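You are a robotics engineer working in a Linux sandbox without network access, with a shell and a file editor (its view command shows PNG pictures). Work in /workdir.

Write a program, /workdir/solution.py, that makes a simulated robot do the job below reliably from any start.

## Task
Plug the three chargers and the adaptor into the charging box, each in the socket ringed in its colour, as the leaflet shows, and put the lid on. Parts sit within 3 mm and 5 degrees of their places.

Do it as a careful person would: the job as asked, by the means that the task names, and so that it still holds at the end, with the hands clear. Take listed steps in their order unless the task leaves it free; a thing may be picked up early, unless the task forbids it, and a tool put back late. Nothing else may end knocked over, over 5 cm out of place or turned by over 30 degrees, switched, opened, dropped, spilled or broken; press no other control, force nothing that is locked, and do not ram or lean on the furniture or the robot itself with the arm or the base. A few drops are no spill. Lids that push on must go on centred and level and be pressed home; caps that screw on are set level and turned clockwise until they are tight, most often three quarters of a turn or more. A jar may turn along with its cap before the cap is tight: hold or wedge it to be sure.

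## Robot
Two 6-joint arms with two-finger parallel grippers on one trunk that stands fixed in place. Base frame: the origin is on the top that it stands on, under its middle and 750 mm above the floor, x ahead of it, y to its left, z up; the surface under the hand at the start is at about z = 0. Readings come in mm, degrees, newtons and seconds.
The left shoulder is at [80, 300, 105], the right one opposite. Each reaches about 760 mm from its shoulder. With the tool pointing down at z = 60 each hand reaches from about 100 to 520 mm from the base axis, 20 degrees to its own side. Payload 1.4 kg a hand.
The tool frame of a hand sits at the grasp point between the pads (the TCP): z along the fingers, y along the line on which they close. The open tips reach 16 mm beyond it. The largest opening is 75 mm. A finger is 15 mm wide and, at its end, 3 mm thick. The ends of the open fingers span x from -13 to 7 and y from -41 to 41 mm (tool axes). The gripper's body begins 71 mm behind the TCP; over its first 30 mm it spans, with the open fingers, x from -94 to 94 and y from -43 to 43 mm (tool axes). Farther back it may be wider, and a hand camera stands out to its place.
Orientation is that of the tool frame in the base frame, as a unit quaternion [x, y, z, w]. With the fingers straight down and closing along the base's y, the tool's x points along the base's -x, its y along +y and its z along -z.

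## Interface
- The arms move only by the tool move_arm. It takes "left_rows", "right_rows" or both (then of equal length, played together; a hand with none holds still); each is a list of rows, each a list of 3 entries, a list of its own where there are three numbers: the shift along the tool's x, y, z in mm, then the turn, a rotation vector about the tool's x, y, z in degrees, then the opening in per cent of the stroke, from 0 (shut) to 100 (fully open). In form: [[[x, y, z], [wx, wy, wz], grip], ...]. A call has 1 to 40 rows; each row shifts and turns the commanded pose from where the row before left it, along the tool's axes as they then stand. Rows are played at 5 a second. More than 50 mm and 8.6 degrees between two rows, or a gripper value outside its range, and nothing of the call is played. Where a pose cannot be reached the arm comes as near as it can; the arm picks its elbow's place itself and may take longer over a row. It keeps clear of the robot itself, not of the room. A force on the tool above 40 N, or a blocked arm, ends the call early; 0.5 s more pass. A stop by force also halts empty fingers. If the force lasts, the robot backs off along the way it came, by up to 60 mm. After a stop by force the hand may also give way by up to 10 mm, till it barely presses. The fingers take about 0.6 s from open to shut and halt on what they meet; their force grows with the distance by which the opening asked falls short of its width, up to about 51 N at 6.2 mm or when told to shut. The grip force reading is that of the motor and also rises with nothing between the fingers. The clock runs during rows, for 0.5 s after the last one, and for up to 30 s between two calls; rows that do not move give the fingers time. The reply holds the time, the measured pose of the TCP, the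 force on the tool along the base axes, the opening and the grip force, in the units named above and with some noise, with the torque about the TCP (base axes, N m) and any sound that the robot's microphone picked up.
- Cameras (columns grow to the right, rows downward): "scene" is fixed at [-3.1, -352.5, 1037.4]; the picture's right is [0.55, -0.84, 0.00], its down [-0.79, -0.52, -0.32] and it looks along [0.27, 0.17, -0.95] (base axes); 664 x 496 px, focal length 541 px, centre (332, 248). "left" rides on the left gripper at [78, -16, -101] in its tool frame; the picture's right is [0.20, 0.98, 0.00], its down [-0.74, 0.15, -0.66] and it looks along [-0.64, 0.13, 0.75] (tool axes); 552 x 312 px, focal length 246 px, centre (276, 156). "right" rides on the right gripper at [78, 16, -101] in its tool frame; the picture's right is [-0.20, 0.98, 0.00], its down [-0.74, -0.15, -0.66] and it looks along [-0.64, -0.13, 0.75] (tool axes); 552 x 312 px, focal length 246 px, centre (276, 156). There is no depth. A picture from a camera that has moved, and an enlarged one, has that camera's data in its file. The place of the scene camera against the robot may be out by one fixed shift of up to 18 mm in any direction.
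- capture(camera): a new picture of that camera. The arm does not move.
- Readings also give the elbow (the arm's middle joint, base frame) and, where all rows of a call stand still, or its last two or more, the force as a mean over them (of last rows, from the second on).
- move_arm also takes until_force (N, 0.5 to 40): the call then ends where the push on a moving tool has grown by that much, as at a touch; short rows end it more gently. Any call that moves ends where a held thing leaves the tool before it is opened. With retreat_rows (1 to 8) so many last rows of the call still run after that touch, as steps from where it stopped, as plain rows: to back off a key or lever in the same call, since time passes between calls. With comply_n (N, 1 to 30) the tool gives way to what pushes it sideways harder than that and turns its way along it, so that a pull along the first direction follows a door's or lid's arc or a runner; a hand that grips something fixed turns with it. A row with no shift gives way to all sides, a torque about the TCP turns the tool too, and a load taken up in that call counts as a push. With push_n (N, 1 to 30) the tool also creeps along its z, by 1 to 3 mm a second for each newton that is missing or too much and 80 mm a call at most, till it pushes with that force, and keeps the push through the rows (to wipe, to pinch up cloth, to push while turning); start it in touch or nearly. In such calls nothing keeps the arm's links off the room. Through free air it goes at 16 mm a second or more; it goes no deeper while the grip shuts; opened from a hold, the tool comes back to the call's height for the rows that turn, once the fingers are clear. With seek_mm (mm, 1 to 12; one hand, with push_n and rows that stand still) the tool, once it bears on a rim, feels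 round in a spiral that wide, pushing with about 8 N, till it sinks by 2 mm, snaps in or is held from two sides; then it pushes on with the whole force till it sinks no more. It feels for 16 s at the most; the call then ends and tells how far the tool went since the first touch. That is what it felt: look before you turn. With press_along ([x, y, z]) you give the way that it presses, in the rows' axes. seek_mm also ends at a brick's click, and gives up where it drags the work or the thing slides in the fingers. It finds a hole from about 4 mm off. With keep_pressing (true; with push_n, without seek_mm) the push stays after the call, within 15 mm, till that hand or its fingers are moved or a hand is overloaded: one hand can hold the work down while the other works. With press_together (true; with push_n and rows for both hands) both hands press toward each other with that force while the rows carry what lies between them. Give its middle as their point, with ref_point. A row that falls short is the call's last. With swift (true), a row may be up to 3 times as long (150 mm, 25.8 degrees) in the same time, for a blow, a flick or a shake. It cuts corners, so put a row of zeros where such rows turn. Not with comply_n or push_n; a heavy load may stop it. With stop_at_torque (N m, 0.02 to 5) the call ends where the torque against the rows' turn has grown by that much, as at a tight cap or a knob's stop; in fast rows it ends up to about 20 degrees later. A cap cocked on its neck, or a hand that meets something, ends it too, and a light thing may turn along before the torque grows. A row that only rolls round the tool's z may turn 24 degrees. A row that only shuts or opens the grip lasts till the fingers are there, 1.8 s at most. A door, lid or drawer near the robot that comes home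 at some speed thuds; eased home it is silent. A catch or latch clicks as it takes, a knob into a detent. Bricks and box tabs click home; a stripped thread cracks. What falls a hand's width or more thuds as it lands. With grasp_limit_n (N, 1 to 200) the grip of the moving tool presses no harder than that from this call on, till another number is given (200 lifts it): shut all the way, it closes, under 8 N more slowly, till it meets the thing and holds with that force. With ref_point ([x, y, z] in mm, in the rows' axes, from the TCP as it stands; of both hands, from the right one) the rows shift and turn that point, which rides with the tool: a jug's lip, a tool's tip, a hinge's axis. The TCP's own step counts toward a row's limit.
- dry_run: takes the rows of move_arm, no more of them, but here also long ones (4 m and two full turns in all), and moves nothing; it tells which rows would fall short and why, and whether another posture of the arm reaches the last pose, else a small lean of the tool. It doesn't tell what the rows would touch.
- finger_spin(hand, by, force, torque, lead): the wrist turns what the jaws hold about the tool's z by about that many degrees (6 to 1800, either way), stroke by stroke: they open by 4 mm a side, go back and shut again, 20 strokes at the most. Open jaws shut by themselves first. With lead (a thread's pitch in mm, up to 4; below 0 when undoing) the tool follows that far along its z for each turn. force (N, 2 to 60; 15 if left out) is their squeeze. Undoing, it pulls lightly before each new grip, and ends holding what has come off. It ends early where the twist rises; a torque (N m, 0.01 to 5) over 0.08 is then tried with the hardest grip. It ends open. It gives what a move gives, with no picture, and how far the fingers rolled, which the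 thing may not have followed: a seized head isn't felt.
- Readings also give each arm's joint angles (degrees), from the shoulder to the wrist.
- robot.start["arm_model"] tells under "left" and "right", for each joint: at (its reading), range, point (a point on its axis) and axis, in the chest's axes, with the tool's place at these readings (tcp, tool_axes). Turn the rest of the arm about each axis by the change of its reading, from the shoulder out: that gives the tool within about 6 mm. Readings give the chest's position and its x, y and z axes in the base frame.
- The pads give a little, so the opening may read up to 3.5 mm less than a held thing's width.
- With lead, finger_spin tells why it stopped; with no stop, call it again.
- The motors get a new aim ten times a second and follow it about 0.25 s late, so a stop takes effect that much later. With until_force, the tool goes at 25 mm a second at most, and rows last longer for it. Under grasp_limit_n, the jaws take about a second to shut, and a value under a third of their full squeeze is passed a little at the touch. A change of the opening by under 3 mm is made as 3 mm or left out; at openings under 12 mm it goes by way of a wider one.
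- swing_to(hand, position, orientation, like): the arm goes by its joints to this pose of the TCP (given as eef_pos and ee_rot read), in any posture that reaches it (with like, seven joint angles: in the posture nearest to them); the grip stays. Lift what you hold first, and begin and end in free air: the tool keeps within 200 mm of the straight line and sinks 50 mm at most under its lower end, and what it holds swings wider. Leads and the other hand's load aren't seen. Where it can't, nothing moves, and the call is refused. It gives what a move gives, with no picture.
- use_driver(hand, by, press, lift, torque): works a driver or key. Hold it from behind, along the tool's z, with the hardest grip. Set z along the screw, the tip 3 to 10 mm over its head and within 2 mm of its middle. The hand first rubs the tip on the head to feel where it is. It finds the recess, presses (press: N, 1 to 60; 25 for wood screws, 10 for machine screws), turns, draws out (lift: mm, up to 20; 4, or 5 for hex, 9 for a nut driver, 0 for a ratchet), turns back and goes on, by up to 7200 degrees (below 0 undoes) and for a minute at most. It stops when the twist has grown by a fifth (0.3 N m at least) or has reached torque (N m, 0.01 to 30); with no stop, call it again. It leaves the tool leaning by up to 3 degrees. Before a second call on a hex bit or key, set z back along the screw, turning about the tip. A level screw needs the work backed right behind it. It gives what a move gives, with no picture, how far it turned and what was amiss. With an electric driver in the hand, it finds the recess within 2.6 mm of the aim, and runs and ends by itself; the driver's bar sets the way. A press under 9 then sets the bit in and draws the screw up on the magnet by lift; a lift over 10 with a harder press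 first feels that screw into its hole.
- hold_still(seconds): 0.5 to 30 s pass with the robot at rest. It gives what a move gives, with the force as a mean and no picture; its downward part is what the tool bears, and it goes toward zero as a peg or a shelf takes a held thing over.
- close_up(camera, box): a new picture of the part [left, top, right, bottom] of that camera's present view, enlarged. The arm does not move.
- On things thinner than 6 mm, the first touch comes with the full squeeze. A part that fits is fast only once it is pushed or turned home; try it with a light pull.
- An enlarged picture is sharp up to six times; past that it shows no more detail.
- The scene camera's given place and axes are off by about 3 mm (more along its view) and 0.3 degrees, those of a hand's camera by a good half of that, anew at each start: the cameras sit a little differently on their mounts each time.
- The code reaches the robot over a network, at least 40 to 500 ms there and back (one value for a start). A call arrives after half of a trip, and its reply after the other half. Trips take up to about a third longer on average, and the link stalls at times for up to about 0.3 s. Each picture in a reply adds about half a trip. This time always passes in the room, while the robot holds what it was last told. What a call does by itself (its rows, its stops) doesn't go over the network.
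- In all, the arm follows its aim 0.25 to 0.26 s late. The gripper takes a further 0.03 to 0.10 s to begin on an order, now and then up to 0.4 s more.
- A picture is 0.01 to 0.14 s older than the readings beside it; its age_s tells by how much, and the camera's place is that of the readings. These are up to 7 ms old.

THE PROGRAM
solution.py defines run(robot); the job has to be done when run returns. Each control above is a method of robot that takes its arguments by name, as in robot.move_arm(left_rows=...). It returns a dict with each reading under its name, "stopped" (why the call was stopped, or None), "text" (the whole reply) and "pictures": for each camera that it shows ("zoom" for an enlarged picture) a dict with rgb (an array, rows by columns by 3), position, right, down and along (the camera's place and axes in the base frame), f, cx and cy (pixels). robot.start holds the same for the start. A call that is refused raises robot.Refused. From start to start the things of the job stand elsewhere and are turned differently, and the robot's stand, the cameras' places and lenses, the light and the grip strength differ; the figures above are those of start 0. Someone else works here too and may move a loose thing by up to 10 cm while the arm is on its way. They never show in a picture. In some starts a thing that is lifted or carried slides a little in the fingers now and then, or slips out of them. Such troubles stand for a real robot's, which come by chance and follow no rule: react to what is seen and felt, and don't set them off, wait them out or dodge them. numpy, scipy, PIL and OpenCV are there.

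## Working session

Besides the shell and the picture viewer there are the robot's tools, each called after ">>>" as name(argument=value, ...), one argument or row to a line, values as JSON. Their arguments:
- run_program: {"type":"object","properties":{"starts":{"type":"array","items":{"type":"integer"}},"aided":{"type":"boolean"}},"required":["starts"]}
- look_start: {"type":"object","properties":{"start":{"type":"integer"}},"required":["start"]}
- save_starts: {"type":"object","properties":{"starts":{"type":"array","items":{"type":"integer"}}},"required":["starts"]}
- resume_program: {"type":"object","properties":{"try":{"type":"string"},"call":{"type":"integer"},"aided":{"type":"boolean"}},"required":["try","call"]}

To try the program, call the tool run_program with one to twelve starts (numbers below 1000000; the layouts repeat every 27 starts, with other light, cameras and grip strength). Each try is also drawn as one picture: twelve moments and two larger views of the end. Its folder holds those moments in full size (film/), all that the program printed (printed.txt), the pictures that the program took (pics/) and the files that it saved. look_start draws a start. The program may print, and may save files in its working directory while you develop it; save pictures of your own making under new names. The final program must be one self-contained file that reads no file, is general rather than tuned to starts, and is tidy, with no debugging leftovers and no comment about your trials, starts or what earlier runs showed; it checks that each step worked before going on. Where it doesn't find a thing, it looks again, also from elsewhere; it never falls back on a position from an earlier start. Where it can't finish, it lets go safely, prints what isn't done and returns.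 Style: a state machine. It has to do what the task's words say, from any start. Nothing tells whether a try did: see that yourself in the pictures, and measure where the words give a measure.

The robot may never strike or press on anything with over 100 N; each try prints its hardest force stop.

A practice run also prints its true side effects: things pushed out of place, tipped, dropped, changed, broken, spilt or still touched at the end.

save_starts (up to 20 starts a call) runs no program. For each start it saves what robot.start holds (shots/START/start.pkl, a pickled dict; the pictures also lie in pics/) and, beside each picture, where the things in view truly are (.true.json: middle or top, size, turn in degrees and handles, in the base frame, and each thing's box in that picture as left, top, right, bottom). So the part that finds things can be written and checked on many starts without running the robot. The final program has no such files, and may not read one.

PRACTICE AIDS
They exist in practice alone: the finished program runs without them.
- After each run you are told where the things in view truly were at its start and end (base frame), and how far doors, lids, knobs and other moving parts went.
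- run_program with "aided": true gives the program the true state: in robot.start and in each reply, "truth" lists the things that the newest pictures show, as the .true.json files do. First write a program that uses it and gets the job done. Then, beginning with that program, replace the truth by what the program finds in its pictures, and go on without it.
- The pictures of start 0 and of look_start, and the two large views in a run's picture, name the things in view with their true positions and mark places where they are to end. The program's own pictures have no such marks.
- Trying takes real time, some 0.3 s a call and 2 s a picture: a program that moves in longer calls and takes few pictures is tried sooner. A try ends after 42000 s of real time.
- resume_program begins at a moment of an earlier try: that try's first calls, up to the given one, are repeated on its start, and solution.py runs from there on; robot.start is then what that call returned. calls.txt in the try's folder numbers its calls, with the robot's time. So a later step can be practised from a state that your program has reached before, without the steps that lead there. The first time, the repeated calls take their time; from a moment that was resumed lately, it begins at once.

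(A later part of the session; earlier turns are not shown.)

```bash
cd /workdir && cat src/70_job.py
```

```text
# ---------------------------------------------------------------- the job

class Job:
    """The state machine: each state is a method that returns the next state."""

    PATIENCE = 20  # setbacks with one part before the job is given up

    def __init__(self, robot):
        self.link = Link(robot)
        self.arms = {side: Arm(self.link, side) for side in BASES}
        self.world = World(self.arms)
        self.eyes = Eyes(self.link, self.world)
        self.waiting = self.world.plugs + [self.world.lid]
        self.arm = self.grasp = self.station = self.seat = self.plan = self.inspected_by = None
        self.unseen = self.lost_at = self.attempt = None
        self.setbacks = self.inspections = 0
        self.box_sighted = False
        self.last_resorts = [self.put_back, self.lay_down, self.report]

    @property
    def part(self):
        return self.waiting[0]

    # ------------------------------------------------------------ moves

    def move(self, arm, q):
        if joint_margin(q) < 0:
            raise Setback(f"the {arm.side} arm cannot reach its aim")
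        arm.go(route(self.world, arm, q))

    def park(self, arm):
        if np.abs(arm.joints() - arm.home).max() > 0.1:
            self.move(arm, arm.home)

    def travel(self, arm, q):
        """Move an arm through free air, with the other one out of its way."""
        for other in self.arms.values():
            if other is not arm:
                self.park(other)
        self.move(arm, q)

    def look_at(self, arm, targets, distances, near=None, clutter=CLUTTER, anew=False):
        """Bring the hand's camera over some points; anew, it keeps away from where it is."""
        q, costs = viewpoints(self.world, arm, targets, distances, clutter)
        if not len(q):
            raise Setback(f"the {arm.side} arm finds no place to look from")
        costs += 0.5 * np.linalg.norm(q - (arm.joints() if near is None else near), axis=1)
        costs += self.world.chance.normal(0, 0.08 * self.setbacks, len(q))  # another try gets another view
        eyes = (arm.tool(q) @ arm.mount() - arm.tool() @ arm.mount())[:, :3, 3]
        self.travel(arm, q[np.argmin(costs + 5 * anew * (np.linalg.norm(eyes, axis=1) < 90))])
        if self.world.table.ends_unseen(targets):
            self.world.table.note(self.eyes.view(arm.side), self.eyes.others(None))

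    def lift(self, arm, height):
        """Raise the tool straight up."""
        arm.go(in_rows(raised(self.world, arm, arm.joints(), arm.tool()[2, 3] + height)))

    def hand_for(self, where, above=0.0):
        """The tool's pose that puts what it holds some height above a pose."""
        return shift(z=above) @ where @ inverse(self.arm.in_hand)

    def hover(self, tool, height):
        """Bring the tool over a pose, as high as asked if its joints allow; returns how high."""
        height = self.arm.headroom(tool, height)
        self.travel(self.arm, self.arm.solve(shift(z=height) @ tool))
        return height

    def commit(self, tool):
        """Settle on the next pose of the tool, unless the robot would not go there."""
        if self.arm.allows([self.arm.solve(tool)]).all():
            self.attempt = tool
            return True
        self.world.shunned.append((self.arm, tool, np.inf))
        return False

    def let_go(self, spare, height):
        arm = self.arm
        arm.relax()
        arm.held.pose = arm.tool() @ arm.in_hand
        arm.set_opening(self.grasp.opening(spare))
        arm.held = self.attempt = None
        self.lift(arm, height)

    # ------------------------------------------------------------ looking round

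    def missing(self):
        world = self.world
        needed = [world.box, world.lid] + [world.holder] * bool(world.plugs) + world.plugs[::-1]
        return [thing for thing in needed if thing.pose is None][:1 if world.box.pose is None else None]

    def lose(self, thing, what):
        self.lost_at, self.attempt, self.box_sighted = thing.centre(), None, False
        thing.last_pose = thing.pose if thing.merit > Eyes.SURE else thing.last_pose
        thing.pose, thing.hunches, thing.merit = None, [], 0.0
        raise Setback(f"the {thing.name} part {what}")

    def found(self, thing, fit, where):
        """Take over a thing's new pose, unless another plug fits better there; returns whether it was taken."""
        rivals = [other for other in self.world.things([thing]) if isinstance(other, Plug) and isinstance(thing, Plug)
                  and np.linalg.norm(other.centre() - carry(where, thing.middle)) < 26]
        if any(other.merit > fit.merit for other in rivals):
            return False
        for other in rivals:
            other.pose, other.merit = None, 0.0
        before = thing.last_pose if thing.pose is None else thing.pose
        if isinstance(thing, Plug) and not thing.symmetric:
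            if fit.pins()[0] > 20:
                thing.trust = 0.6
            elif before is not None:  # with its pins hidden, it stays the way round that it was
                where = min((where, where @ thing.end_for_end), key=lambda option: gap(option, before)[1])
        thing.pose, thing.merit = where, max(thing.merit, fit.merit)
        if thing.first_pose is None:
            thing.first_pose = where
        return True

    def look_round(self, camera):
        """Search one view for all that is missing; returns the view and the cells that it shows bare."""
        world, view = self.world, self.eyes.view(camera)

        def find(things):
            for thing in things:
                if thing in self.missing() and (fit := self.eyes.search(camera, view, thing, self.lost_at is not None)):
                    self.found(thing, fit, self.eyes.grounded(fit))

        find([world.box, world.lid, world.holder])
        bare = world.table.note(view, self.eyes.others(None))
        find(world.plugs[::-1])
        return view, bare

    def begin(self):
        self.eyes.register()
        self.look_round("scene")
        return self.survey

    def survey(self):
        """Look for what is missing with the scene camera, past the arms in several places."""
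        self.unseen = np.ones(GRID.shape[:2], bool)
        for yaws in ((50, -20), (-25, 40), (90, 85)):
            for arm, yaw in zip(self.arms.values(), yaws):
                self.move(arm, arm.upright(yaw))
            self.unseen &= ~self.look_round("scene")[1]
            if not self.missing():
                return self.choose
        return self.sweep if self.world.box.pose is None else self.scout

    def sweep(self):
        """Look for the box with the hands' cameras, from high over the table."""
        for side, yaw in (("right", 5), ("right", 55), ("left", -55), ("left", -5), ("right", -30), ("left", 40)):
            arm = self.arms[side]
            self.travel(arm, arm.upright(yaw))
            if fit := self.eyes.search(side, self.eyes.view(side), self.world.box):
                self.found(self.world.box, fit, self.eyes.grounded(fit))
                return self.survey
        raise Setback("the box is not to be seen")

    def scout(self):
        """Look with the hands' cameras where something was glimpsed, or no view has shown bare wood."""
        world = self.world
        near = world.box.centre() if self.lost_at is None else self.lost_at
        reach = np.min([np.linalg.norm(GRID - base, axis=-1) for base in BASES.values()], 0)
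        worth = (reach < 640) * (GRID[..., 0] > 0) * np.exp(-(np.linalg.norm(GRID - near, axis=-1) / 320) ** 2)
        for block in world.solids():
            worth[block.distance(GRID + (0, 0, 8)) < 22] *= 0.0 if self.lost_at is None else 0.5
        visited = np.zeros(worth.shape, bool)
        for round_ in range(16):
            if not self.missing():
                return self.choose
            wanted = ndimage.binary_opening(self.unseen & world.table.within, iterations=2)
            promise = ndimage.gaussian_filter(wanted * worth, 40 / CELL)
            for merit, *place in [hunch for thing in self.missing() for hunch in thing.hunches] * (round_ % 3 < 2):
                promise[np.linalg.norm(GRID[..., :2] - place, axis=-1) < CELL] = 1 + merit
            spot = GRID.reshape(-1, 3)[np.where(visited, 0, promise).argmax()]
            around = np.linalg.norm(GRID - spot, axis=-1)
            visited |= around < 50
            self.unseen &= around > 35
            self.scout_at(GRID[(around < 35) | ((around < 70) & wanted)][::23] + (0, 0, 38))
        if self.missing():
            for thing in self.missing():
                thing.not_at, thing.hunches = [], []
            raise Setback("not found: " + ", ".join(thing.name for thing in self.missing()))
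        return self.choose

    def scout_at(self, targets):
        """Search one view of some points, with the nearer arm that can look there."""
        for arm in sorted(self.arms.values(), key=lambda arm: np.linalg.norm(targets.mean(0) - BASES[arm.side])):
            if len(viewpoints(self.world, arm, targets, (240, 300), 60)[0]):
                self.calibrate(arm)
                self.look_at(arm, targets, (240, 300), clutter=60)
                view, bare = self.look_round(arm.side)
                seen = in_sight(view, 20) & (np.linalg.norm(GRID - view.eye, axis=-1) < 380)
                for wall in self.world.box.solids()[:4]:
                    seen[seen] &= ~wall.hides(view.eye, GRID[seen] + (0, 0, 20), 0.0)
                self.unseen &= ~bare & ~ndimage.binary_erosion(seen, iterations=5)
                return

    def calibrate(self, arm):
        """Learn the arm's errors from views of the box in very different postures."""
        box = self.world.box
        rings = carry(box.pose, [(0, y, STRIP_TOP) for y in SOCKETS.values()])
        tried = []
        while len(arm.sightings) < 6:
            q, costs = viewpoints(self.world, arm, rings, (190, 230, 280, 340))
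            if len(tried) - len(arm.sightings) == 4 or not len(q):
                arm.forget()
                self.lose(box, f"is not made out by the {arm.side} hand's camera")
            novelty = np.min([np.linalg.norm((q - seen) * (1.5, 1.5, 1.5, 1, 1.5, 0.6), axis=1) for seen in tried], 0) if tried else 0
            tried.append(q[np.argmin(0.5 * costs - novelty + 0.1 * np.linalg.norm(q - arm.joints(), axis=1))])
            self.travel(arm, tried[-1])
            fit = self.eyes.fit(arm.side, self.eyes.view(arm.side), box, box.pose, 0.1, 0.1).scatter(4000).polish()
            if fit.merit > Eyes.LIKELY:
                arm.calibrate(box.pose @ inverse(fit.pose) @ fit.view.pose)

    def refine(self, thing, shifts, turns, near=None):
        """Bring a thing's pose up to date in the hand's camera; returns whether it was made out."""
        fit = self.eyes.track(self.arm.side, thing, (shifts, shifts, 0.3), (0.3, 0.3, turns), near)
        if fit.made_out():
            thing.pose = fit.pose
        return fit.made_out()

    def measure_box(self, view):
        """Bring the box's pose up to date from a hand camera's view, which may show only a part of it."""
        box = self.world.box
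        for shifts, turns, needed in ((1.5, 0.4, 0.5), (8, 2, 0.6)):
            fit = self.eyes.fit(self.arm.side, view, box, box.pose, (shifts, shifts, 0.1), (0.1, 0.1, turns))
            weight, strength = fit.scatter(int(600 * shifts)).polish().edges()
            if strength > needed or (weight < 15 and shifts < 2):
                box.pose = fit.pose
                return
        self.lose(box, "is not where it was")

    def follow(self, thing, shifts, turns, near=None):
        if not self.refine(thing, shifts, turns, near):
            self.lose(thing, "is not where it was")

    # ------------------------------------------------------------ taking a part

    def choose(self):
        """Plan the way of the next part, and pick the arm that takes it."""
        if not self.waiting:
            return self.finish
        if self.missing():
            return self.survey
        if self.arm and self.arm.held:
            return self.bring
        if self.inspected_by and (seat := self.world.socket_under(self.part)) is not None:
            self.seat = inverse(self.world.box.pose) @ seat
            return self.press_top
        bias = (0, 1, 100)[min(self.inspections, 2)] if self.inspected_by else 0
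        for *effort, fair in Regrasps.EFFORTS:
            self.plan = Regrasps(self.world, self.part, *effort)
            cost, self.arm, self.grasp = self.plan.first_grasp(self.inspected_by, bias)
            if cost < fair:
                break
        if not np.isfinite(cost) and self.inspected_by:
            self.part.not_at += [self.part.centre()] * bool(self.part.merit < Eyes.SURE)
            self.lose(self.part, "cannot be taken where it lies")
        if not np.isfinite(cost):
            self.arm = min(self.arms.values(), key=lambda arm: np.linalg.norm(self.part.centre() - BASES[arm.side]))
            self.grasp = None
        if self.inspected_by is not self.arm:
            return self.inspect
        if not self.commit(self.part.pose @ self.grasp.frame):
            return self.choose
        return self.sight_box if self.part is self.world.lid else self.take

    def inspect(self):
        """Look at the part from close by, from a second place if the first tells too little."""
        arm, part = self.arm, self.part
        self.calibrate(arm)
        arm.set_opening(STROKE)
        near = self.grasp and arm.solve(part.pose @ self.grasp.frame)
        for anew in (False, True):
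            if (self.inspect_lid if part is self.world.lid else self.inspect_plug)(near, anew):
                self.inspections = self.inspections + 1 if self.inspected_by else 1
                self.inspected_by = arm
                self.count_setback(f"neither arm can take the {part.name} part", self.inspections > 2)
                return self.choose
        part.not_at.append(part.centre())
        self.lose(part, "is not where it was")

    def inspect_lid(self, near, anew):
        lid = self.part
        self.look_at(self.arm, lid.solids()[1].corners()[1::2], (240, 290), near, anew=anew)
        if lid.pose[2, 3] > BOX_HEIGHT / 2:
            lid.pose = self.eyes.track(self.arm.side, lid, 6, 3).pose
        return self.refine(lid, 6, 2)

    def inspect_plug(self, near, anew):
        arm, plug, holder = self.arm, self.part, self.world.holder
        corners = plug.solids()[0].corners()
        tips = carry(plug.pose, [(s * PIN_SPACING / 2, 0, 3 - PIN_LENGTH) for s in (-1, 1)])
        self.look_at(arm, np.vstack([corners[np.argsort(corners[:, 2])[4:]], tips]), (160, 190, 230), near, 10, anew)
        if min(block.distance(plug.centre()) for block in holder.solids()) < 70:
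            self.refine(holder, 5, 1.5, plug.centre())
        needed = Eyes.LIKELY if plug.merit > Eyes.SURE else max(Eyes.LIKELY, Eyes.SURE - 0.02 - 0.01 * self.setbacks)
        fit = self.eyes.identify(arm.side, plug, plug.centre(), odd_poses=True)
< truncated lines 297-330 >
...  self.refine(part, 1, 1)
        arm.settle(part.pose @ grasp.frame, 1.2, 2)
        arm.gripped = arm.in_hand = inverse(grasp.squared(inverse(part.pose) @ arm.tool()))
        arm.set_opening(0)
        if not -5 < arm.width() - grasp.width < 2.5 + grasp.slack:
            raise Setback(f"the fingers did not close on the {part.name} part")
        arm.held, part.merit = part, 1.0
        self.lift(arm, 35)
        self.check_hold()
        return self.bring

    def check_hold(self, view=None):
        """Make sure that the arm still holds its part, and measure how; returns whether it has slid."""
        arm = self.arm
        part, before = arm.held, arm.in_hand
        if arm.width() < self.grasp.width - 7:
            arm.held, part.pose = None, arm.tool() @ before
            self.lose(part, "has slipped out")
        if self.grasp.slack:
            return False
        if view is None:
            corners = part.corners(arm.tool() @ before)
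            view = self.eyes.view(arm.side, np.vstack([corners + 10, corners - 10]))
        fit = self.eyes.held(arm, view, 1.0, 0.6)
        for shifts, turns, good_enough in ((5, 8, Eyes.SURE), (13, 12, Eyes.PLAUSIBLE)):
            if fit.merit < good_enough or np.abs(fit.scores).max() > 2.5:
                wider = self.eyes.held(arm, view, shifts, turns)
                if wider.merit > fit.merit + 0.06 and wider.made_out():
                    fit, arm.gripped = wider, inverse(arm.tool()) @ wider.pose
        if fit.made_out():
            arm.in_hand = inverse(arm.tool()) @ fit.pose
            if isinstance(part, Plug) and not part.symmetric:
                self.weigh_ends(self.eyes.sign_of_pins(fit))
        distance, angle = gap(before, arm.in_hand)
        return distance > 4 or angle > 5

    def weigh_ends(self, sign):
        """Add to or take from the trust in which way round the held plug is."""
        arm = self.arm
        arm.held.trust = min(arm.held.trust + sign, 0.8)
        if arm.held.trust < -0.1:
            arm.held.trust = -arm.held.trust
            arm.gripped, arm.in_hand = arm.gripped @ arm.held.end_for_end, arm.in_hand @ arm.held.end_for_end

    # ------------------------------------------------------------ putting it down

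    def bring(self):
        """Choose where the held part goes next."""
        grasp = Grasp(inverse(self.arm.in_hand), self.grasp.width, slack=self.grasp.slack)
        may_end = self.part is not self.world.lid or self.box_sighted
        for *effort, fair in Regrasps.EFFORTS[:-1]:
            self.plan = Regrasps(self.world, self.part, *effort)
            cost, self.station = self.plan.next_station(self.arm, grasp, may_end)
            if cost < fair - 1.5:
                break
        if not np.isfinite(cost):
            self.count_setback(f"there is no place to take the {self.part.name} part to")
            self.station = Station("holder" if self.world.in_holder(self.part) else "table", self.part.pose)
        if not self.commit(self.hand_for(self.station.pose)):
            return self.bring
        self.seat = inverse(self.world.box.pose) @ self.station.pose
        return {"socket": self.insert, "rim": self.cover}.get(self.station.kind, self.set_down)

    def set_down(self):
        """Stand the held plug in the holder's slot, or lay the held part on the table."""
        arm, part, holder, where = self.arm, self.part, self.world.holder, self.station.pose
        in_holder = self.station.kind == "holder"
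        if in_holder:
            place = inverse(holder.pose) @ where
            spot = carry(where, list(itertools.product((-25, 25), (-12, 12), (1,))))
            self.look_at(arm, spot, (180, 210, 250), arm.solve(self.hand_for(where)))
            self.follow(holder, 6, 1.5)
            where = holder.pose @ place
        self.hover(self.hand_for(where), PIN_LENGTH + 14)
        if self.check_hold():
            return self.bring
        if in_holder:
            self.refine(holder, 1, 0.3, where[:3, 3])
            where = self.feel_for_slot(holder.pose @ place)
        else:
            arm.settle(self.hand_for(where, 20 + self.grasp.slack), 1.5, 2)
        arm.line(self.hand_for(where, -5), 2.5, until_force=8)
        if self.height_over(where) > (9 if in_holder else 13 + self.grasp.slack):
            raise Setback(f"the {part.name} part met something on its way down")
        self.let_go(4.5, 45)
        part.pose = where
        self.count_setback(f"the {part.name} part gets no nearer to its place", 0.5)
        return self.choose

    def height_over(self, where):
        return (self.arm.tool() @ self.arm.in_hand - where)[2, 3]

    def feel_for_slot(self, where):
        """Dip the pins lightly, a little to either side if they meet a rail; returns the pose that they enter."""
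        for aside in (0, 3.5, -3.5, 7, -7):
            tried = where @ shift(y=aside)
            self.arm.settle(self.hand_for(tried, PIN_LENGTH + 5), 0.8)
            for height in (PIN_LENGTH - 4, 7):  # the first step takes up the joints' friction
                if self.arm.line(self.hand_for(tried, height), 2.5, until_force=6):
                    break
            if self.height_over(tried) < PIN_LENGTH - 6:
                return tried
            self.arm.relax()
            self.lift(self.arm, 12)
            if self.check_hold():
                break
        raise Setback(f"the {self.part.name} plug does not find the holder's slot")

    def aim(self, seat):
        """Measure the held plug and the box in one picture; returns the plug's height over its seat."""
        arm, box = self.arm, self.world.box
        body = arm.held.solids(arm.tool() @ arm.in_hand)[0]
        around = np.vstack([body.corners(), carry(box.pose @ seat, Block((-75, -35, 0), (75, 35, 0)).corners())])
        view = self.eyes.view(arm.side, around)
        self.check_hold(view)
        self.measure_box(view)
        return (inverse(box.pose @ seat) @ arm.tool() @ arm.in_hand)[2, 3]

    def insert(self):
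        """Bring the pins into their holes by sight."""
        arm, box = self.arm, self.world.box
        seat, before = self.seat, arm.in_hand
        top = self.hover(self.hand_for(box.pose @ seat), PIN_LENGTH + 55)
        self.aim(seat)
        if gap(before, arm.in_hand)[1] > 5:
            return self.bring
        arm.settle(self.hand_for(box.pose @ seat, top - 3), 1.5, 2)
        arm.settle(self.hand_for(box.pose @ seat, min(top - 3, PIN_LENGTH + 22)), 1.0, 2, 8)
        heights = (12, 6, 2)
        for aside in ((0, 0), (0, 0), (0, 1.5), (0, -1.5), (1.5, 0), (-1.5, 0)):
            for height in heights:
                self.aim(seat)
                arm.settle(self.hand_for(box.pose @ seat @ shift(*aside), PIN_LENGTH + height), 0.8, 3, 5)
            self.link.sounds = ""
            arm.line(self.hand_for(box.pose @ seat @ shift(*aside)), 3, until_force=10)
            if self.aim(seat) < PIN_LENGTH - 3:
                return self.push_home
            self.lift(arm, 18)
            heights = (6, 2)
        if not self.part.symmetric:
            self.weigh_ends(-0.5)
        raise Setback(f"the {self.part.name} plug does not find its holes")

    def bear_down(self, point, hardest):
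        """Push straight down with a point of the tool, ever harder or till something snaps in; then ease off."""
        arm = self.arm
        rest, lead, force = arm.aimed, push_lead(arm.joints(), point), 0.0
        forces = np.linspace(0, 1.7 * hardest, 24)
        most = forces[np.cumprod(arm.allows(rest + forces[1:, None] * lead)).sum()]
        while "snap" not in self.link.sounds and arm.push() < hardest - 2 and force < most:
            force = min(force + min(8, 1.2 * (hardest - arm.push())), most)
            if arm.steer(rest + force * lead, 4):
                return
        arm.steer(rest, 6)

    def push_home(self):
        """Push the plug till it snaps in; one that wedges in the grip is left to be pressed from above."""
        try:
            self.bear_down(self.arm.in_hand[:3, 3], 32)
        finally:
            self.let_go(2.5, 45)
        return self.check_plug

    def check_plug(self):
        """See that the plug stands in its socket, all the way down."""
        plug, box = self.part, self.world.box
        plug.pose = box.pose @ self.seat
        snapped = "snap" in self.link.sounds
        fit = self.eyes.track(self.arm.side, plug, (0.5, 0.5, 4 if snapped else 8), 1.0)
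        proud = (fit.pose - plug.pose)[2, 3]
        if fit.edges()[1] < 0.5:
            self.lose(plug, "is not in its socket")
        if proud > (4.0 if snapped else 1.5):
            plug.pose = shift(z=proud) @ plug.pose
            return self.press_top
        self.world.plugged_in(plug, self.seat)
        return self.next_part

    def press_top(self):
        """Press a plug that stands proud of its socket home with the shut fingers."""
        plug, seat = self.part, self.world.box.pose @ self.seat
        self.count_setback(f"the {plug.name} plug does not go home")
        presses = top_presses(plug)
        costs = {arm: grasp_costs(self.world, arm, plug, [Station("top", seat)], presses)[0] + 3 * (arm is not self.arm)
                 for arm in self.arms.values()}
        arm = self.arm = min(costs, key=lambda arm: costs[arm].min())
        if not np.isfinite(costs[arm].min()):
            raise Setback(f"the top of the {plug.name} plug is out of reach")
        frame = presses[costs[arm].argmin()].frame
        self.calibrate(arm)
        self.hover(plug.pose @ frame, 40)
        self.attempt = seat @ frame
        self.follow(plug, 2, 1)
        arm.set_opening(0)
        arm.settle(shift(z=10) @ plug.pose @ frame, 1.0, 3, 8)
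        self.link.sounds = ""
        arm.line(shift(z=-8) @ plug.pose @ frame, 3, until_force=8)
        self.bear_down((0, 0, FINGER_TIP), 36)
        arm.relax()
        self.lift(arm, 45)
        arm.set_opening(STROKE)
        self.refine(self.world.box, 1.5, 0.4)
        return self.check_plug

    def rock(self, reach):
        """Slide the lid to and fro over the rim under a light push, so that its lip can drop in."""
        arm = self.arm
        lead = 8 * push_lead(arm.joints(), arm.in_hand[:3, 3])
        ways = [(0, 0), (0, 1), (0, -1), (0, 0), (1, 0), (-1, 0), (0, 0)]
        shifts = np.array([pose(None, self.station.pose[:3, :2] @ way * reach) for way in ways])
        corners = arm.solve(shifts @ arm.tool(arm.aimed)) + lead
        corners = [arm.aimed, *corners[arm.allows(corners)], arm.aimed]
        arm.play(np.vstack([np.linspace(a, b, 6)[1:] for a, b in zip(corners[:-1], corners[1:])]))

    def lid_miss(self, where):
        """How far a pose of the lid lies beside its seat, and how high its highest corner is over it."""
        plate = self.world.lid.blocks[0].corners()
        misses = carry(where, plate) - carry(self.station.pose, plate)
        return np.linalg.norm(misses.mean(0)[:2]), misses[:, 2].mean(), misses[:, 2].max()

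    def cover(self):
        """Lower the lid onto the box, work its lip inside the rim and press it home."""
        arm, where = self.arm, self.station.pose
        self.link.sounds = ""
        self.hover(self.hand_for(where), 45)
        if self.check_hold():
            return self.bring
        for reach in (5, 7, 9):
            arm.settle(self.hand_for(where, 25), 1.5, 2, 8)
            self.check_hold()
            arm.settle(self.hand_for(where, LID_LIP + 5), 0.6, 4, 5)
            arm.line(self.hand_for(where, 2), 3, until_force=10)
            arm.line(self.hand_for(where, 0), 3, until_force=10)
            self.rock(reach)
            aside, height, _ = self.lid_miss(arm.tool() @ arm.in_hand)
            if aside < 4 and height < 1.5:
                break
            if reach < 9:
                self.lift(arm, 20)
        self.bear_down(arm.in_hand[:3, 3], 20)
        self.let_go(8, 30)
        return self.check_lid

    def check_lid(self):
        """See that the lid lies on the box, centred and level."""
        lid = self.part
        fit = self.eyes.track(self.arm.side, lid, (2, 2, 2.5), (1.5, 0.8, 0.8))
        self.box_sighted = False
        if not fit.made_out():
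            self.lose(lid, "is not on the box")
        lid.pose = fit.pose
        aside, _, highest = self.lid_miss(lid.pose)
        if aside > 4.5 or highest > 3.8:
            raise Setback("the lid does not lie flat on the box")
        return self.next_part

    def next_part(self):
        self.waiting.pop(0)
        self.world.shunned, self.setbacks = [], 0
        return self.choose

    # ------------------------------------------------------------ setbacks and the end

    def count_setback(self, what, weight=1.0):
        """Count a try that is made again without a new beginning."""
        self.setbacks += weight
        if self.setbacks >= self.PATIENCE:
            raise Setback(what)

    def recover(self, setback):
        """The state that follows a setback."""
        self.inspected_by = None
        if isinstance(setback, Blocked):
            self.world.table.keep_off = min(self.world.table.keep_off + 15, 60)
        if self.setbacks < self.PATIENCE:
            self.setbacks += 1
            return self.withdraw
        print(f"Giving up: {setback}.")
        return self.last_resorts.pop(0)

    def withdraw(self):
        """Get the hands clear of whatever they were at."""
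        for arm in self.arms.values():
            arm.relax()
            if arm.held is None and arm.opening == 0:
                arm.set_opening(arm.width() + 9)
            self.lift(arm, max(0, 130 - arm.tool()[2, 3]))
            if arm.held is not None:
                self.check_hold()
        if self.attempt is not None:
            self.world.shunned.append((self.arm, self.attempt, 1.5))
        self.attempt = None
        return self.choose

    def put_back(self):
        """Return what is in the hand to where it was taken."""
        arm = self.arm
        self.withdraw()
        if arm and arm.held:
            self.travel(arm, arm.solve(self.hand_for(arm.held.pose, 35)))
        return self.lay_down

    def lay_down(self):
        """Lower what is in the hand onto whatever lies under it, and let go."""
        arm = self.arm
        if arm and arm.held:
            lowest = arm.held.corners(arm.tool() @ arm.in_hand)[:, 2].min()
            arm.line(shift(z=-lowest - 5) @ arm.tool(), 4, until_force=6)
            self.let_go(4.5, 60)
        return self.finish

    def finish(self):
        for arm in self.arms.values():
            self.park(arm)
        return self.report

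    def report(self):
        if self.waiting:
            print("Not done: " + ", ".join(f"the {part.name} part" for part in self.waiting) + ".")
        return None


def run(robot):
    job = Job(robot)
    state = job.begin
    while state:
        try:
            state = state()
        except Setback as setback:
            state = job.recover(setback)
```

```bash
cd /workdir && cat src/10_geometry.py src/30_kinematics.py src/35_things.py
```

```text
"""Plug three chargers and an adaptor into the charging box and put the lid on.

A lying plug cannot be pushed into a socket with the grasp that lifts it, so it
is stood in the slot of the charger holder and taken again from above.  The
joint readings are too coarse for the pin holes: every grasp and insertion is
aimed by fitting the things' edges in the hand camera's pictures.

Lengths are in mm, poses are 4 x 4 matrices in the base frame.
"""
import itertools
import math
import re

import cv2
import numpy as np
from scipy import ndimage
from scipy.optimize import least_squares
from scipy.spatial import ConvexHull
from scipy.spatial.transform import Rotation


class Setback(Exception):
    """A step did not work out; the state machine decides what comes next."""


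class Blocked(Setback):
    """An arm has met something where the way was thought to be free."""


# ---------------------------------------------------------------- geometry

def pose(rotation=None, position=(0, 0, 0)):
    out = np.eye(4)
    if rotation is not None:
        out[:3, :3] = rotation
    out[:3, 3] = position
    return out


def shift(x=0.0, y=0.0, z=0.0):
    return pose(None, (x, y, z))


def spin(axis, radians):
    """Turns about coordinate axis 0, 1 or 2, for one angle or an array of them."""
    radians = np.asarray(radians, float)
    out = np.tile(np.eye(4), radians.shape + (1, 1))
    i, j = (axis + 1) % 3, (axis + 2) % 3
    out[..., i, i] = out[..., j, j] = np.cos(radians)
    out[..., j, i] = np.sin(radians)
    out[..., i, j] = -np.sin(radians)
    return out


def turn(axis, degrees):
    return spin("xyz".index(axis), np.radians(degrees))


def inverse(a):
    return np.linalg.inv(a)


def carry(a, points):
    """Points (n, 3) moved by one pose or by a stack of poses."""
    moved = np.asarray(points, float) @ np.swapaxes(a[..., :3, :3], -1, -2)
    return moved + (a[:3, 3] if a.ndim == 2 else a[..., None, :3, 3])


def unit(v):
    v = np.asarray(v, float)
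    return v / np.maximum(np.linalg.norm(v, axis=-1, keepdims=True), 1e-9)


def nudged(a, step):
    """The pose shifted by step[:3] and turned about its origin by step[3:]."""
    return pose(cv2.Rodrigues(np.asarray(step[3:], float))[0] @ a[:3, :3], a[:3, 3] + step[:3])


def offset(a, b):
    """The step for which nudged(a, step) is b."""
    return np.r_[b[:3, 3] - a[:3, 3], Rotation.from_matrix(b[:3, :3] @ a[:3, :3].T).as_rotvec()]


def gap(a, b):
    """Distance and angle (degrees) between two poses."""
    step = offset(a, b)
    return np.linalg.norm(step[:3]), math.degrees(np.linalg.norm(step[3:]))


def heading(a):
    return math.degrees(math.atan2(a[1, 0], a[0, 0]))


def standing(x, y, yaw=0.0, z=0.0):
    return shift(x, y, z) @ turn("z", yaw)


def covered(planes, eye, points, skin):
    """Which points a convex body (rows of normal and offset, shrunk by skin) hides from the eye."""
    rate = (points - eye) @ planes[:, :3].T
    at = -(planes[:, :3] @ eye + planes[:, 3] + skin) / np.where(np.abs(rate) < 1e-9, 1e-9, rate)
    enter, leave = np.where(rate < 0, at, -np.inf).max(1), np.where(rate >= 0, at, np.inf).min(1)
    return (enter < leave) & (enter < 1) & (leave > 0)


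class Block:
    """A cuboid with rounded edges; paint names its colour."""

    def __init__(self, low, high, radius=0.0, paint=None, frame=None):
        low, high = np.array(low, float), np.array(high, float)
        self.half = (high - low) / 2
        self.radius, self.paint = radius, paint
        self.frame = (np.eye(4) if frame is None else frame) @ pose(None, (low + high) / 2)

    def at(self, frame):
        return Block(-self.half, self.half, self.radius, self.paint, frame @ self.frame)

    def corners(self):
        return carry(self.frame, self.half * list(itertools.product((-1, 1), repeat=3)))

    def distance(self, points):
        over = np.abs((points - self.frame[:3, 3]) @ self.frame[:3, :3]) - self.half + self.radius
        return np.linalg.norm(np.maximum(over, 0), axis=-1) + np.minimum(over.max(-1), 0) - self.radius

    def hides(self, eye, points, skin):
        normals = np.vstack([self.frame[:3, :3].T, -self.frame[:3, :3].T])
        planes = np.c_[normals, -normals @ self.frame[:3, 3] - np.tile(self.half, 2)]
        return covered(planes, eye, points, skin)

    def edges(self, eye, spacing):
        """Rows of point, direction, outward normal and weight along the edges that face the eye."""
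        eye, core = carry(inverse(self.frame), eye), self.half - self.radius
        rows = [np.empty((0, 10))]
        for axis, a, b in itertools.product(range(3), (-1, 1), (-1, 1)):
            pair, signs = [(axis + 1) % 3, (axis + 2) % 3], np.array([a, b])
            ray = signs * core[pair] - eye[pair]
            facing = signs * ray < 0
            length = core[axis] - 0.7
            if length < 1 or not facing.any() or (facing.all() and not core[pair].any()):
                continue
            outward = unit(signs if facing.all() else (-ray[1], ray[0]))
            outward = outward * np.sign(outward @ signs)
            edge = np.zeros((int(math.sqrt(60 * length) / spacing) + 2, 10))
            edge[:, axis], edge[:, 3 + axis] = np.linspace(-length, length, len(edge)), 1
            edge[:, pair], edge[:, 6 + np.array(pair)] = signs * core[pair] + self.radius * outward, outward
            edge[:, 9] = 0.4 if facing.all() else 1.0
            rows.append(edge)
        rows, axes = np.vstack(rows), self.frame[:3, :3].T
        return np.c_[carry(self.frame, rows[:, :3]), rows[:, 3:6] @ axes, rows[:, 6:9] @ axes, rows[:, 9]]

    def patches(self, eye, spacing):
        """Points spread over the faces that look toward the eye."""
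        eye, inner = carry(inverse(self.frame), eye), np.maximum(self.half - 3, 0)
        points = [np.empty((0, 3))]
        for axis in np.flatnonzero(np.abs(eye) - self.half > 0.25 * np.linalg.norm(eye)):
            ticks = [np.linspace(-h, h, int(2 * h / spacing) + 2) for h in inner]
            ticks[axis] = [math.copysign(self.half[axis], eye[axis])]
            points.append(list(itertools.product(*ticks)))
        return carry(self.frame, np.vstack(points))


class Post(Block):
    """An upright cylinder."""

    def __init__(self, foot, radius, height):
        super().__init__((-radius, -radius, 0), (radius, radius, height), frame=foot)

    def distance(self, points):
        local = points - self.frame[:3, 3]
        over = np.stack([np.hypot(local[..., 0], local[..., 1]), np.abs(local[..., 2])], -1) - self.half[1:]
        return np.linalg.norm(np.maximum(over, 0), axis=-1) + np.minimum(over.max(-1), 0)


# ---------------------------------------------------------------- an arm's shape

BASES = {"left": np.array([60.0, 300.0, 0.0]), "right": np.array([60.0, -300.0, 0.0])}
SHOULDER, UPPER_ARM, FOREARM, WRIST = (20.0, 105.0), 264.0, (245.0, 60.0), 74.0
FLANGE = turn("y", 90) @ shift(44.0, 0, 166.3)
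JOINT_LIMITS = np.radians([[-140, 140], [-80, 110], [-66, 85], [-88, 88], [-72, 72], [-118, 118]])
STIFFNESS = np.array([80, 80, 80, 10, 10, 10]) * 1e3  # of the joints, N mm a radian
STROKE = 75.0
FINGER_BACK = ([-75, -56, -50, -32, 16], [-96, -96, -75, -48, -6])  # tool z, x of the slanted edge
FINGER_THICKNESS = ([-75, -52, -12, 16], [21, 21, 7, 3])
FINGER_FRONT, FINGER_TIP = 7.0, 16.0


def camera_mount(side):
    s = 1 if side == "right" else -1
    axes = [[-0.203 * s, 0.9792, 0], [-0.7385, -0.153 * s, -0.6567], [-0.643, -0.1333 * s, 0.7542]]
    return pose(Rotation.from_matrix(np.array(axes).T).as_matrix(), (77.8, 16.05 * s, -101.35))


def link_frames(q):
    """Frames of upper arm, forearm, wrist and tool over the arm's base, for joints (..., 6)."""
    q = np.moveaxis(np.asarray(q, float), -1, 0)
    upper = spin(2, q[0]) @ shift(SHOULDER[0], 0, SHOULDER[1]) @ spin(1, q[1])
    fore = upper @ shift(z=UPPER_ARM) @ spin(1, q[2])
    wrist = fore @ shift(FOREARM[0], 0, FOREARM[1]) @ spin(1, q[3])
    return upper, fore, wrist, wrist @ shift(WRIST) @ spin(2, q[4]) @ spin(0, q[5]) @ FLANGE


def solve_joints(tool):
    """Joints for tool poses (..., 4, 4) over the arm's base; NaN beyond its length."""
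    hub = tool @ inverse(FLANGE)
    yaw = np.arctan2(hub[..., 1, 3], hub[..., 0, 3])
    hub = spin(2, -yaw) @ hub
    pitch = np.arctan2(-hub[..., 2, 0], hub[..., 0, 0])
    out = hub[..., 0, 3] - SHOULDER[0] - WRIST * np.cos(pitch)
    up = hub[..., 2, 3] - SHOULDER[1] + WRIST * np.sin(pitch)
    span = np.hypot(out, up)
    cosine = (UPPER_ARM ** 2 + span ** 2 - math.hypot(*FOREARM) ** 2) / (2 * UPPER_ARM * span)
    lean = np.arctan2(out, up) - np.arccos(np.where(np.abs(cosine) <= 1, cosine, np.nan))
    slope = np.arctan2(UPPER_ARM * np.cos(lean) - up, out - UPPER_ARM * np.sin(lean))
    slope = slope + math.atan2(FOREARM[1], FOREARM[0])
    return np.stack([yaw, lean, slope - lean, pitch - slope,
                     np.arcsin(np.clip(hub[..., 1, 0], -1, 1)),
                     np.arctan2(-hub[..., 1, 2], hub[..., 1, 1])], -1)


def joint_margin(q):
    """Degrees to the nearest joint limit; negative where the joints cannot be had."""
    margin = np.minimum(q - JOINT_LIMITS[:, 0], JOINT_LIMITS[:, 1] - q).min(-1)
    return np.degrees(np.nan_to_num(margin, nan=-1.0))


def push_lead(q, point):
    """How far joints (..., 6) must be led for each newton that a point of the tool bears straight down.

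    The joints are springs of unlike stiffness: a command that merely lies deeper would tip the tool.
    """
    nearby = np.asarray(q)[..., None, :] + 1e-4 * np.vstack([np.zeros(6), np.eye(6)])
    heights = link_frames(nearby)[3][..., 2, :] @ np.r_[point, 1]
    return (heights[..., :1] - heights[..., 1:]) / 1e-4 / STIFFNESS


def in_rows(corners):
    """A path of joint readings cut into rows, with a short rest at each corner."""
    rows = []
    for a, b in zip(corners[:-1], corners[1:]):
        tools = link_frames(np.linspace(a, b, 9))[3]
        distance, angle = np.max([gap(s, t) for s, t in zip(tools[:-1], tools[1:])], 0) * 8
        count = math.ceil(max(distance / 35, angle / 7.5, 1e-6))
        rows += list(np.linspace(a, b, count + 1)[1:]) + [b] * (count > 1)
    return np.array(rows + [corners[-1]])


def hand_balls(side, opening):
    """Balls (x, y, z, radius) that fill the hand, swollen by the doubt about its turn."""
    balls = []
    for z in (14, 9, 3, -4, -12, -21, -31, -42, -54, -64):
        radius = np.interp(z, *FINGER_THICKNESS) / 2
        low, high = np.interp(z, *FINGER_BACK) + radius, FINGER_FRONT - radius
        for x in np.linspace(low, high, int((high - low) / (3 + radius)) + 2):
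            balls += [(x, s * (opening / 2 + radius), z, radius) for s in (-1, 1)]
    balls += [(x, y, -80, 17) for x in np.linspace(-82, -7, 4) for y in (-30, -10, 10, 30)]
    balls += [(-44, 0, -110, 31), (-44, 0, -140, 31), (-44, 0, -170, 36), (-86, 0, -104, 16)]
    lens = np.array([88, 18 if side == "right" else -18, -112])
    balls += [(*((1 - t) * np.array([-15, 0, -126]) + t * lens), 7) for t in np.linspace(0.15, 0.8, 6)]
    balls = np.array(balls + [(*lens, 17)], float)
    balls[:, 3] += 0.025 * np.linalg.norm(balls[:, :3], axis=1)
    return balls


LINK_BALLS = (np.array([(0, 0, z, 42) for z in np.linspace(40, UPPER_ARM, 6)]),
              np.array([(x, 0, FOREARM[1], 38) for x in np.linspace(45, FOREARM[0], 6)]),
              np.array([(40, 0, 20, 42), (68, 0, 44, 44)]))


def leave_to_go(side, q):
    """By how many mm the robot, which keeps a hand off its own body, allows joint readings (..., 6)."""
    balls = [(x, s * y, z, radius) for s in (-1, 1)
             for x, y, z, radius in ((-8, 34, -19, 47), (-4, 51, -64, 43), (-55, 29, -63, 64))]
    balls = np.array(balls + [(83, 18 if side == "right" else -18, -118, 44)], float)
    upper, _, _, tool = link_frames(q)
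    centres = carry(tool, balls[:, :3]) + BASES[side]
    body = [Block(base - (11, 79, 100), base + (11, 79, 54)) for base in BASES.values()] + [Post(np.eye(4), 10, 900)]
    distances = [block.distance(centres) for block in body]
    distances.append(Post(np.eye(4), 18.5, UPPER_ARM).distance(carry(inverse(upper) @ tool, balls[:, :3])))
    return (np.min(distances, 0) - balls[:, 3]).min(-1)


def finger_outlines(opening, margin=1.5):
    """Corner points of convex pieces that cover the fingers and the palm in a picture."""
    pieces = []
    for s in (-1, 1):
        for levels in ((FINGER_TIP + margin, -12), (-12, -32, -52, -75)):
            pieces.append(np.array([
                (x, s * (opening / 2 + y), z) for z in levels
                for x in (FINGER_FRONT + margin, np.interp(z, *FINGER_BACK) - margin)
                for y in (-margin, np.interp(z, *FINGER_THICKNESS) + margin)]))
    return pieces + [Block((-96, -60, -75), (FINGER_FRONT, 60, -62)).corners()]


# ---------------------------------------------------------------- the things

PIN_LENGTH, PIN_SPACING, PIN_RADIUS = 19.0, 19.0, 2.0
BOX_HEIGHT, STRIP_TOP, RAIL_TOP = 82.0, 34.5, 27.0
RING_RADII, HOLE_RADIUS = (16.2, 21.0), 3.0
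LID_LIP, LID_TOP, HANDLE_TOP, HANDLE_WIDTH = 6.0, 10.0, 35.0, 12.0
SOCKETS = {"blue": 88.0, "black": 36.0, "pink": -16.0, "grey": -68.0}  # in the leaflet's order


class Thing:
    """A rigid thing made of blocks; pose is None until it has been seen.

    Its marks are flat rings: (middle, inner radius, outer radius, paint).
    """

    def __init__(self, name, blocks, spacing, marks=()):
        self.name, self.blocks, self.spacing, self.marks = name, blocks, spacing, marks
        self.pose = self.last_pose = self.first_pose = None
        self.middle = np.zeros(3)
        self.not_at = []  # places where something else was taken for it
        self.hunches = []  # merits and places of fits too weak to count
        self.merit = 0.0  # of the best fit at its present place

    def centre(self):
        return carry(self.pose, self.middle)

    def corners(self, at=None):
        return np.vstack([block.corners() for block in self.solids(at)])

    def solids(self, at=None):
        return [block.at(self.pose if at is None else at) for block in self.blocks]

    def surface(self, spacing=9.0):
        """Points along the blocks' edges, to test the thing when it is carried."""
        points = []
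        for block in self.blocks:
            ticks = [np.linspace(-h, h, max(2, int(2 * h / spacing) + 1)) for h in block.half]
            grid = np.array(list(itertools.product(*ticks)))
            points.append(carry(block.frame, grid[(np.abs(grid) >= block.half - 1e-6).sum(1) >= 2]))
        return np.vstack(points)


class Plug(Thing):
    """Origin between the pins' roots, x along the pair of pins, pins along -z."""

    def __init__(self, name, width, depth, height, overhang=0.0):
        size, middle = np.array([width, depth, height]), np.array([-overhang, 0, height / 2])
        pins = [Block((x - PIN_RADIUS, -PIN_RADIUS, -PIN_LENGTH), (x + PIN_RADIUS, PIN_RADIUS, 0), PIN_RADIUS)
                for x in (-PIN_SPACING / 2, PIN_SPACING / 2)]
        super().__init__(name, [Block(middle - size / 2, middle + size / 2, 3.0, name)] + pins, 2.0)
        self.size, self.middle, self.symmetric = size, middle, overhang == 0
        self.end_for_end = shift(-2 * overhang) @ turn("z", 180)  # leaves its body as it is
        self.trust = 0.0  # in which end has the pins

    def resting(self, face, x, y, yaw, floor=0.0):
        """Its pose with a face of LIES on a level floor and its body's middle over x, y."""
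        turned = turn("z", yaw) @ LIES[face]
        height = floor + np.abs(turned[2, :3]) @ self.size / 2
        return shift(x, y, height) @ turned @ pose(None, -self.middle)

    def face(self):
        return max(LIES, key=lambda name: LIES[name][2, :3] @ self.pose[2, :3])


LIES = {"back": turn("x", 90), "front": turn("x", -90), "left": turn("y", -90),
        "right": turn("y", 90), "top": turn("x", 180), "bottom": np.eye(4)}


def make_plugs():
    return [Plug("blue", 34, 26, 34), Plug("black", 40, 34, 42),
            Plug("pink", 36, 28, 38), Plug("grey", 66, 40, 36, overhang=16.0)]


def make_box():
    """Origin under its middle, y along the row of sockets toward the blue one."""
    walls = [Block((x, -130, 0), (x + 3, 130, BOX_HEIGHT), 0.5) for x in (-55, 52)]
    walls += [Block((-52, y, 0), (52, y + 3, BOX_HEIGHT), 0.5) for y in (-130, 127)]
    marks = [((0, y, STRIP_TOP), *RING_RADII, name) for name, y in SOCKETS.items()]
    marks += [((0, y + s * PIN_SPACING / 2, STRIP_TOP), 0, HOLE_RADIUS, None)
              for y in SOCKETS.values() for s in (-1, 1)]
    return Thing("box", walls + [Block((-25.5, -102, 0), (25.5, 118, STRIP_TOP), 1.0, "white")], 4.5, marks)


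def make_holder():
    """Origin under its middle, x along the slot."""
    rails = [Block((-140, y, 4), (140, y + 20, RAIL_TOP), 0.5, "brown") for y in (-24.25, 4.25)]
    return Thing("holder", rails + [Block((-140, -30, 0), (140, 30, 4), 0.5)], 3.5)


def make_lid():
    """Origin under its middle, x along its length."""
    return Thing("lid", [
        Block((-131, -56, LID_LIP), (131, 56, LID_TOP), 0.5, "pale"),
        Block((-45, -HANDLE_WIDTH / 2, LID_TOP), (45, HANDLE_WIDTH / 2, HANDLE_TOP), 2.0, "brown")], 3.0)


def make_feet():
    """The plates that the arms stand on."""
    return Thing("feet", [Block((x - 36, y - 100, 0), (x + 36, y + 100, 4), 0.5) for x, y, _ in BASES.values()], 3.0)
```

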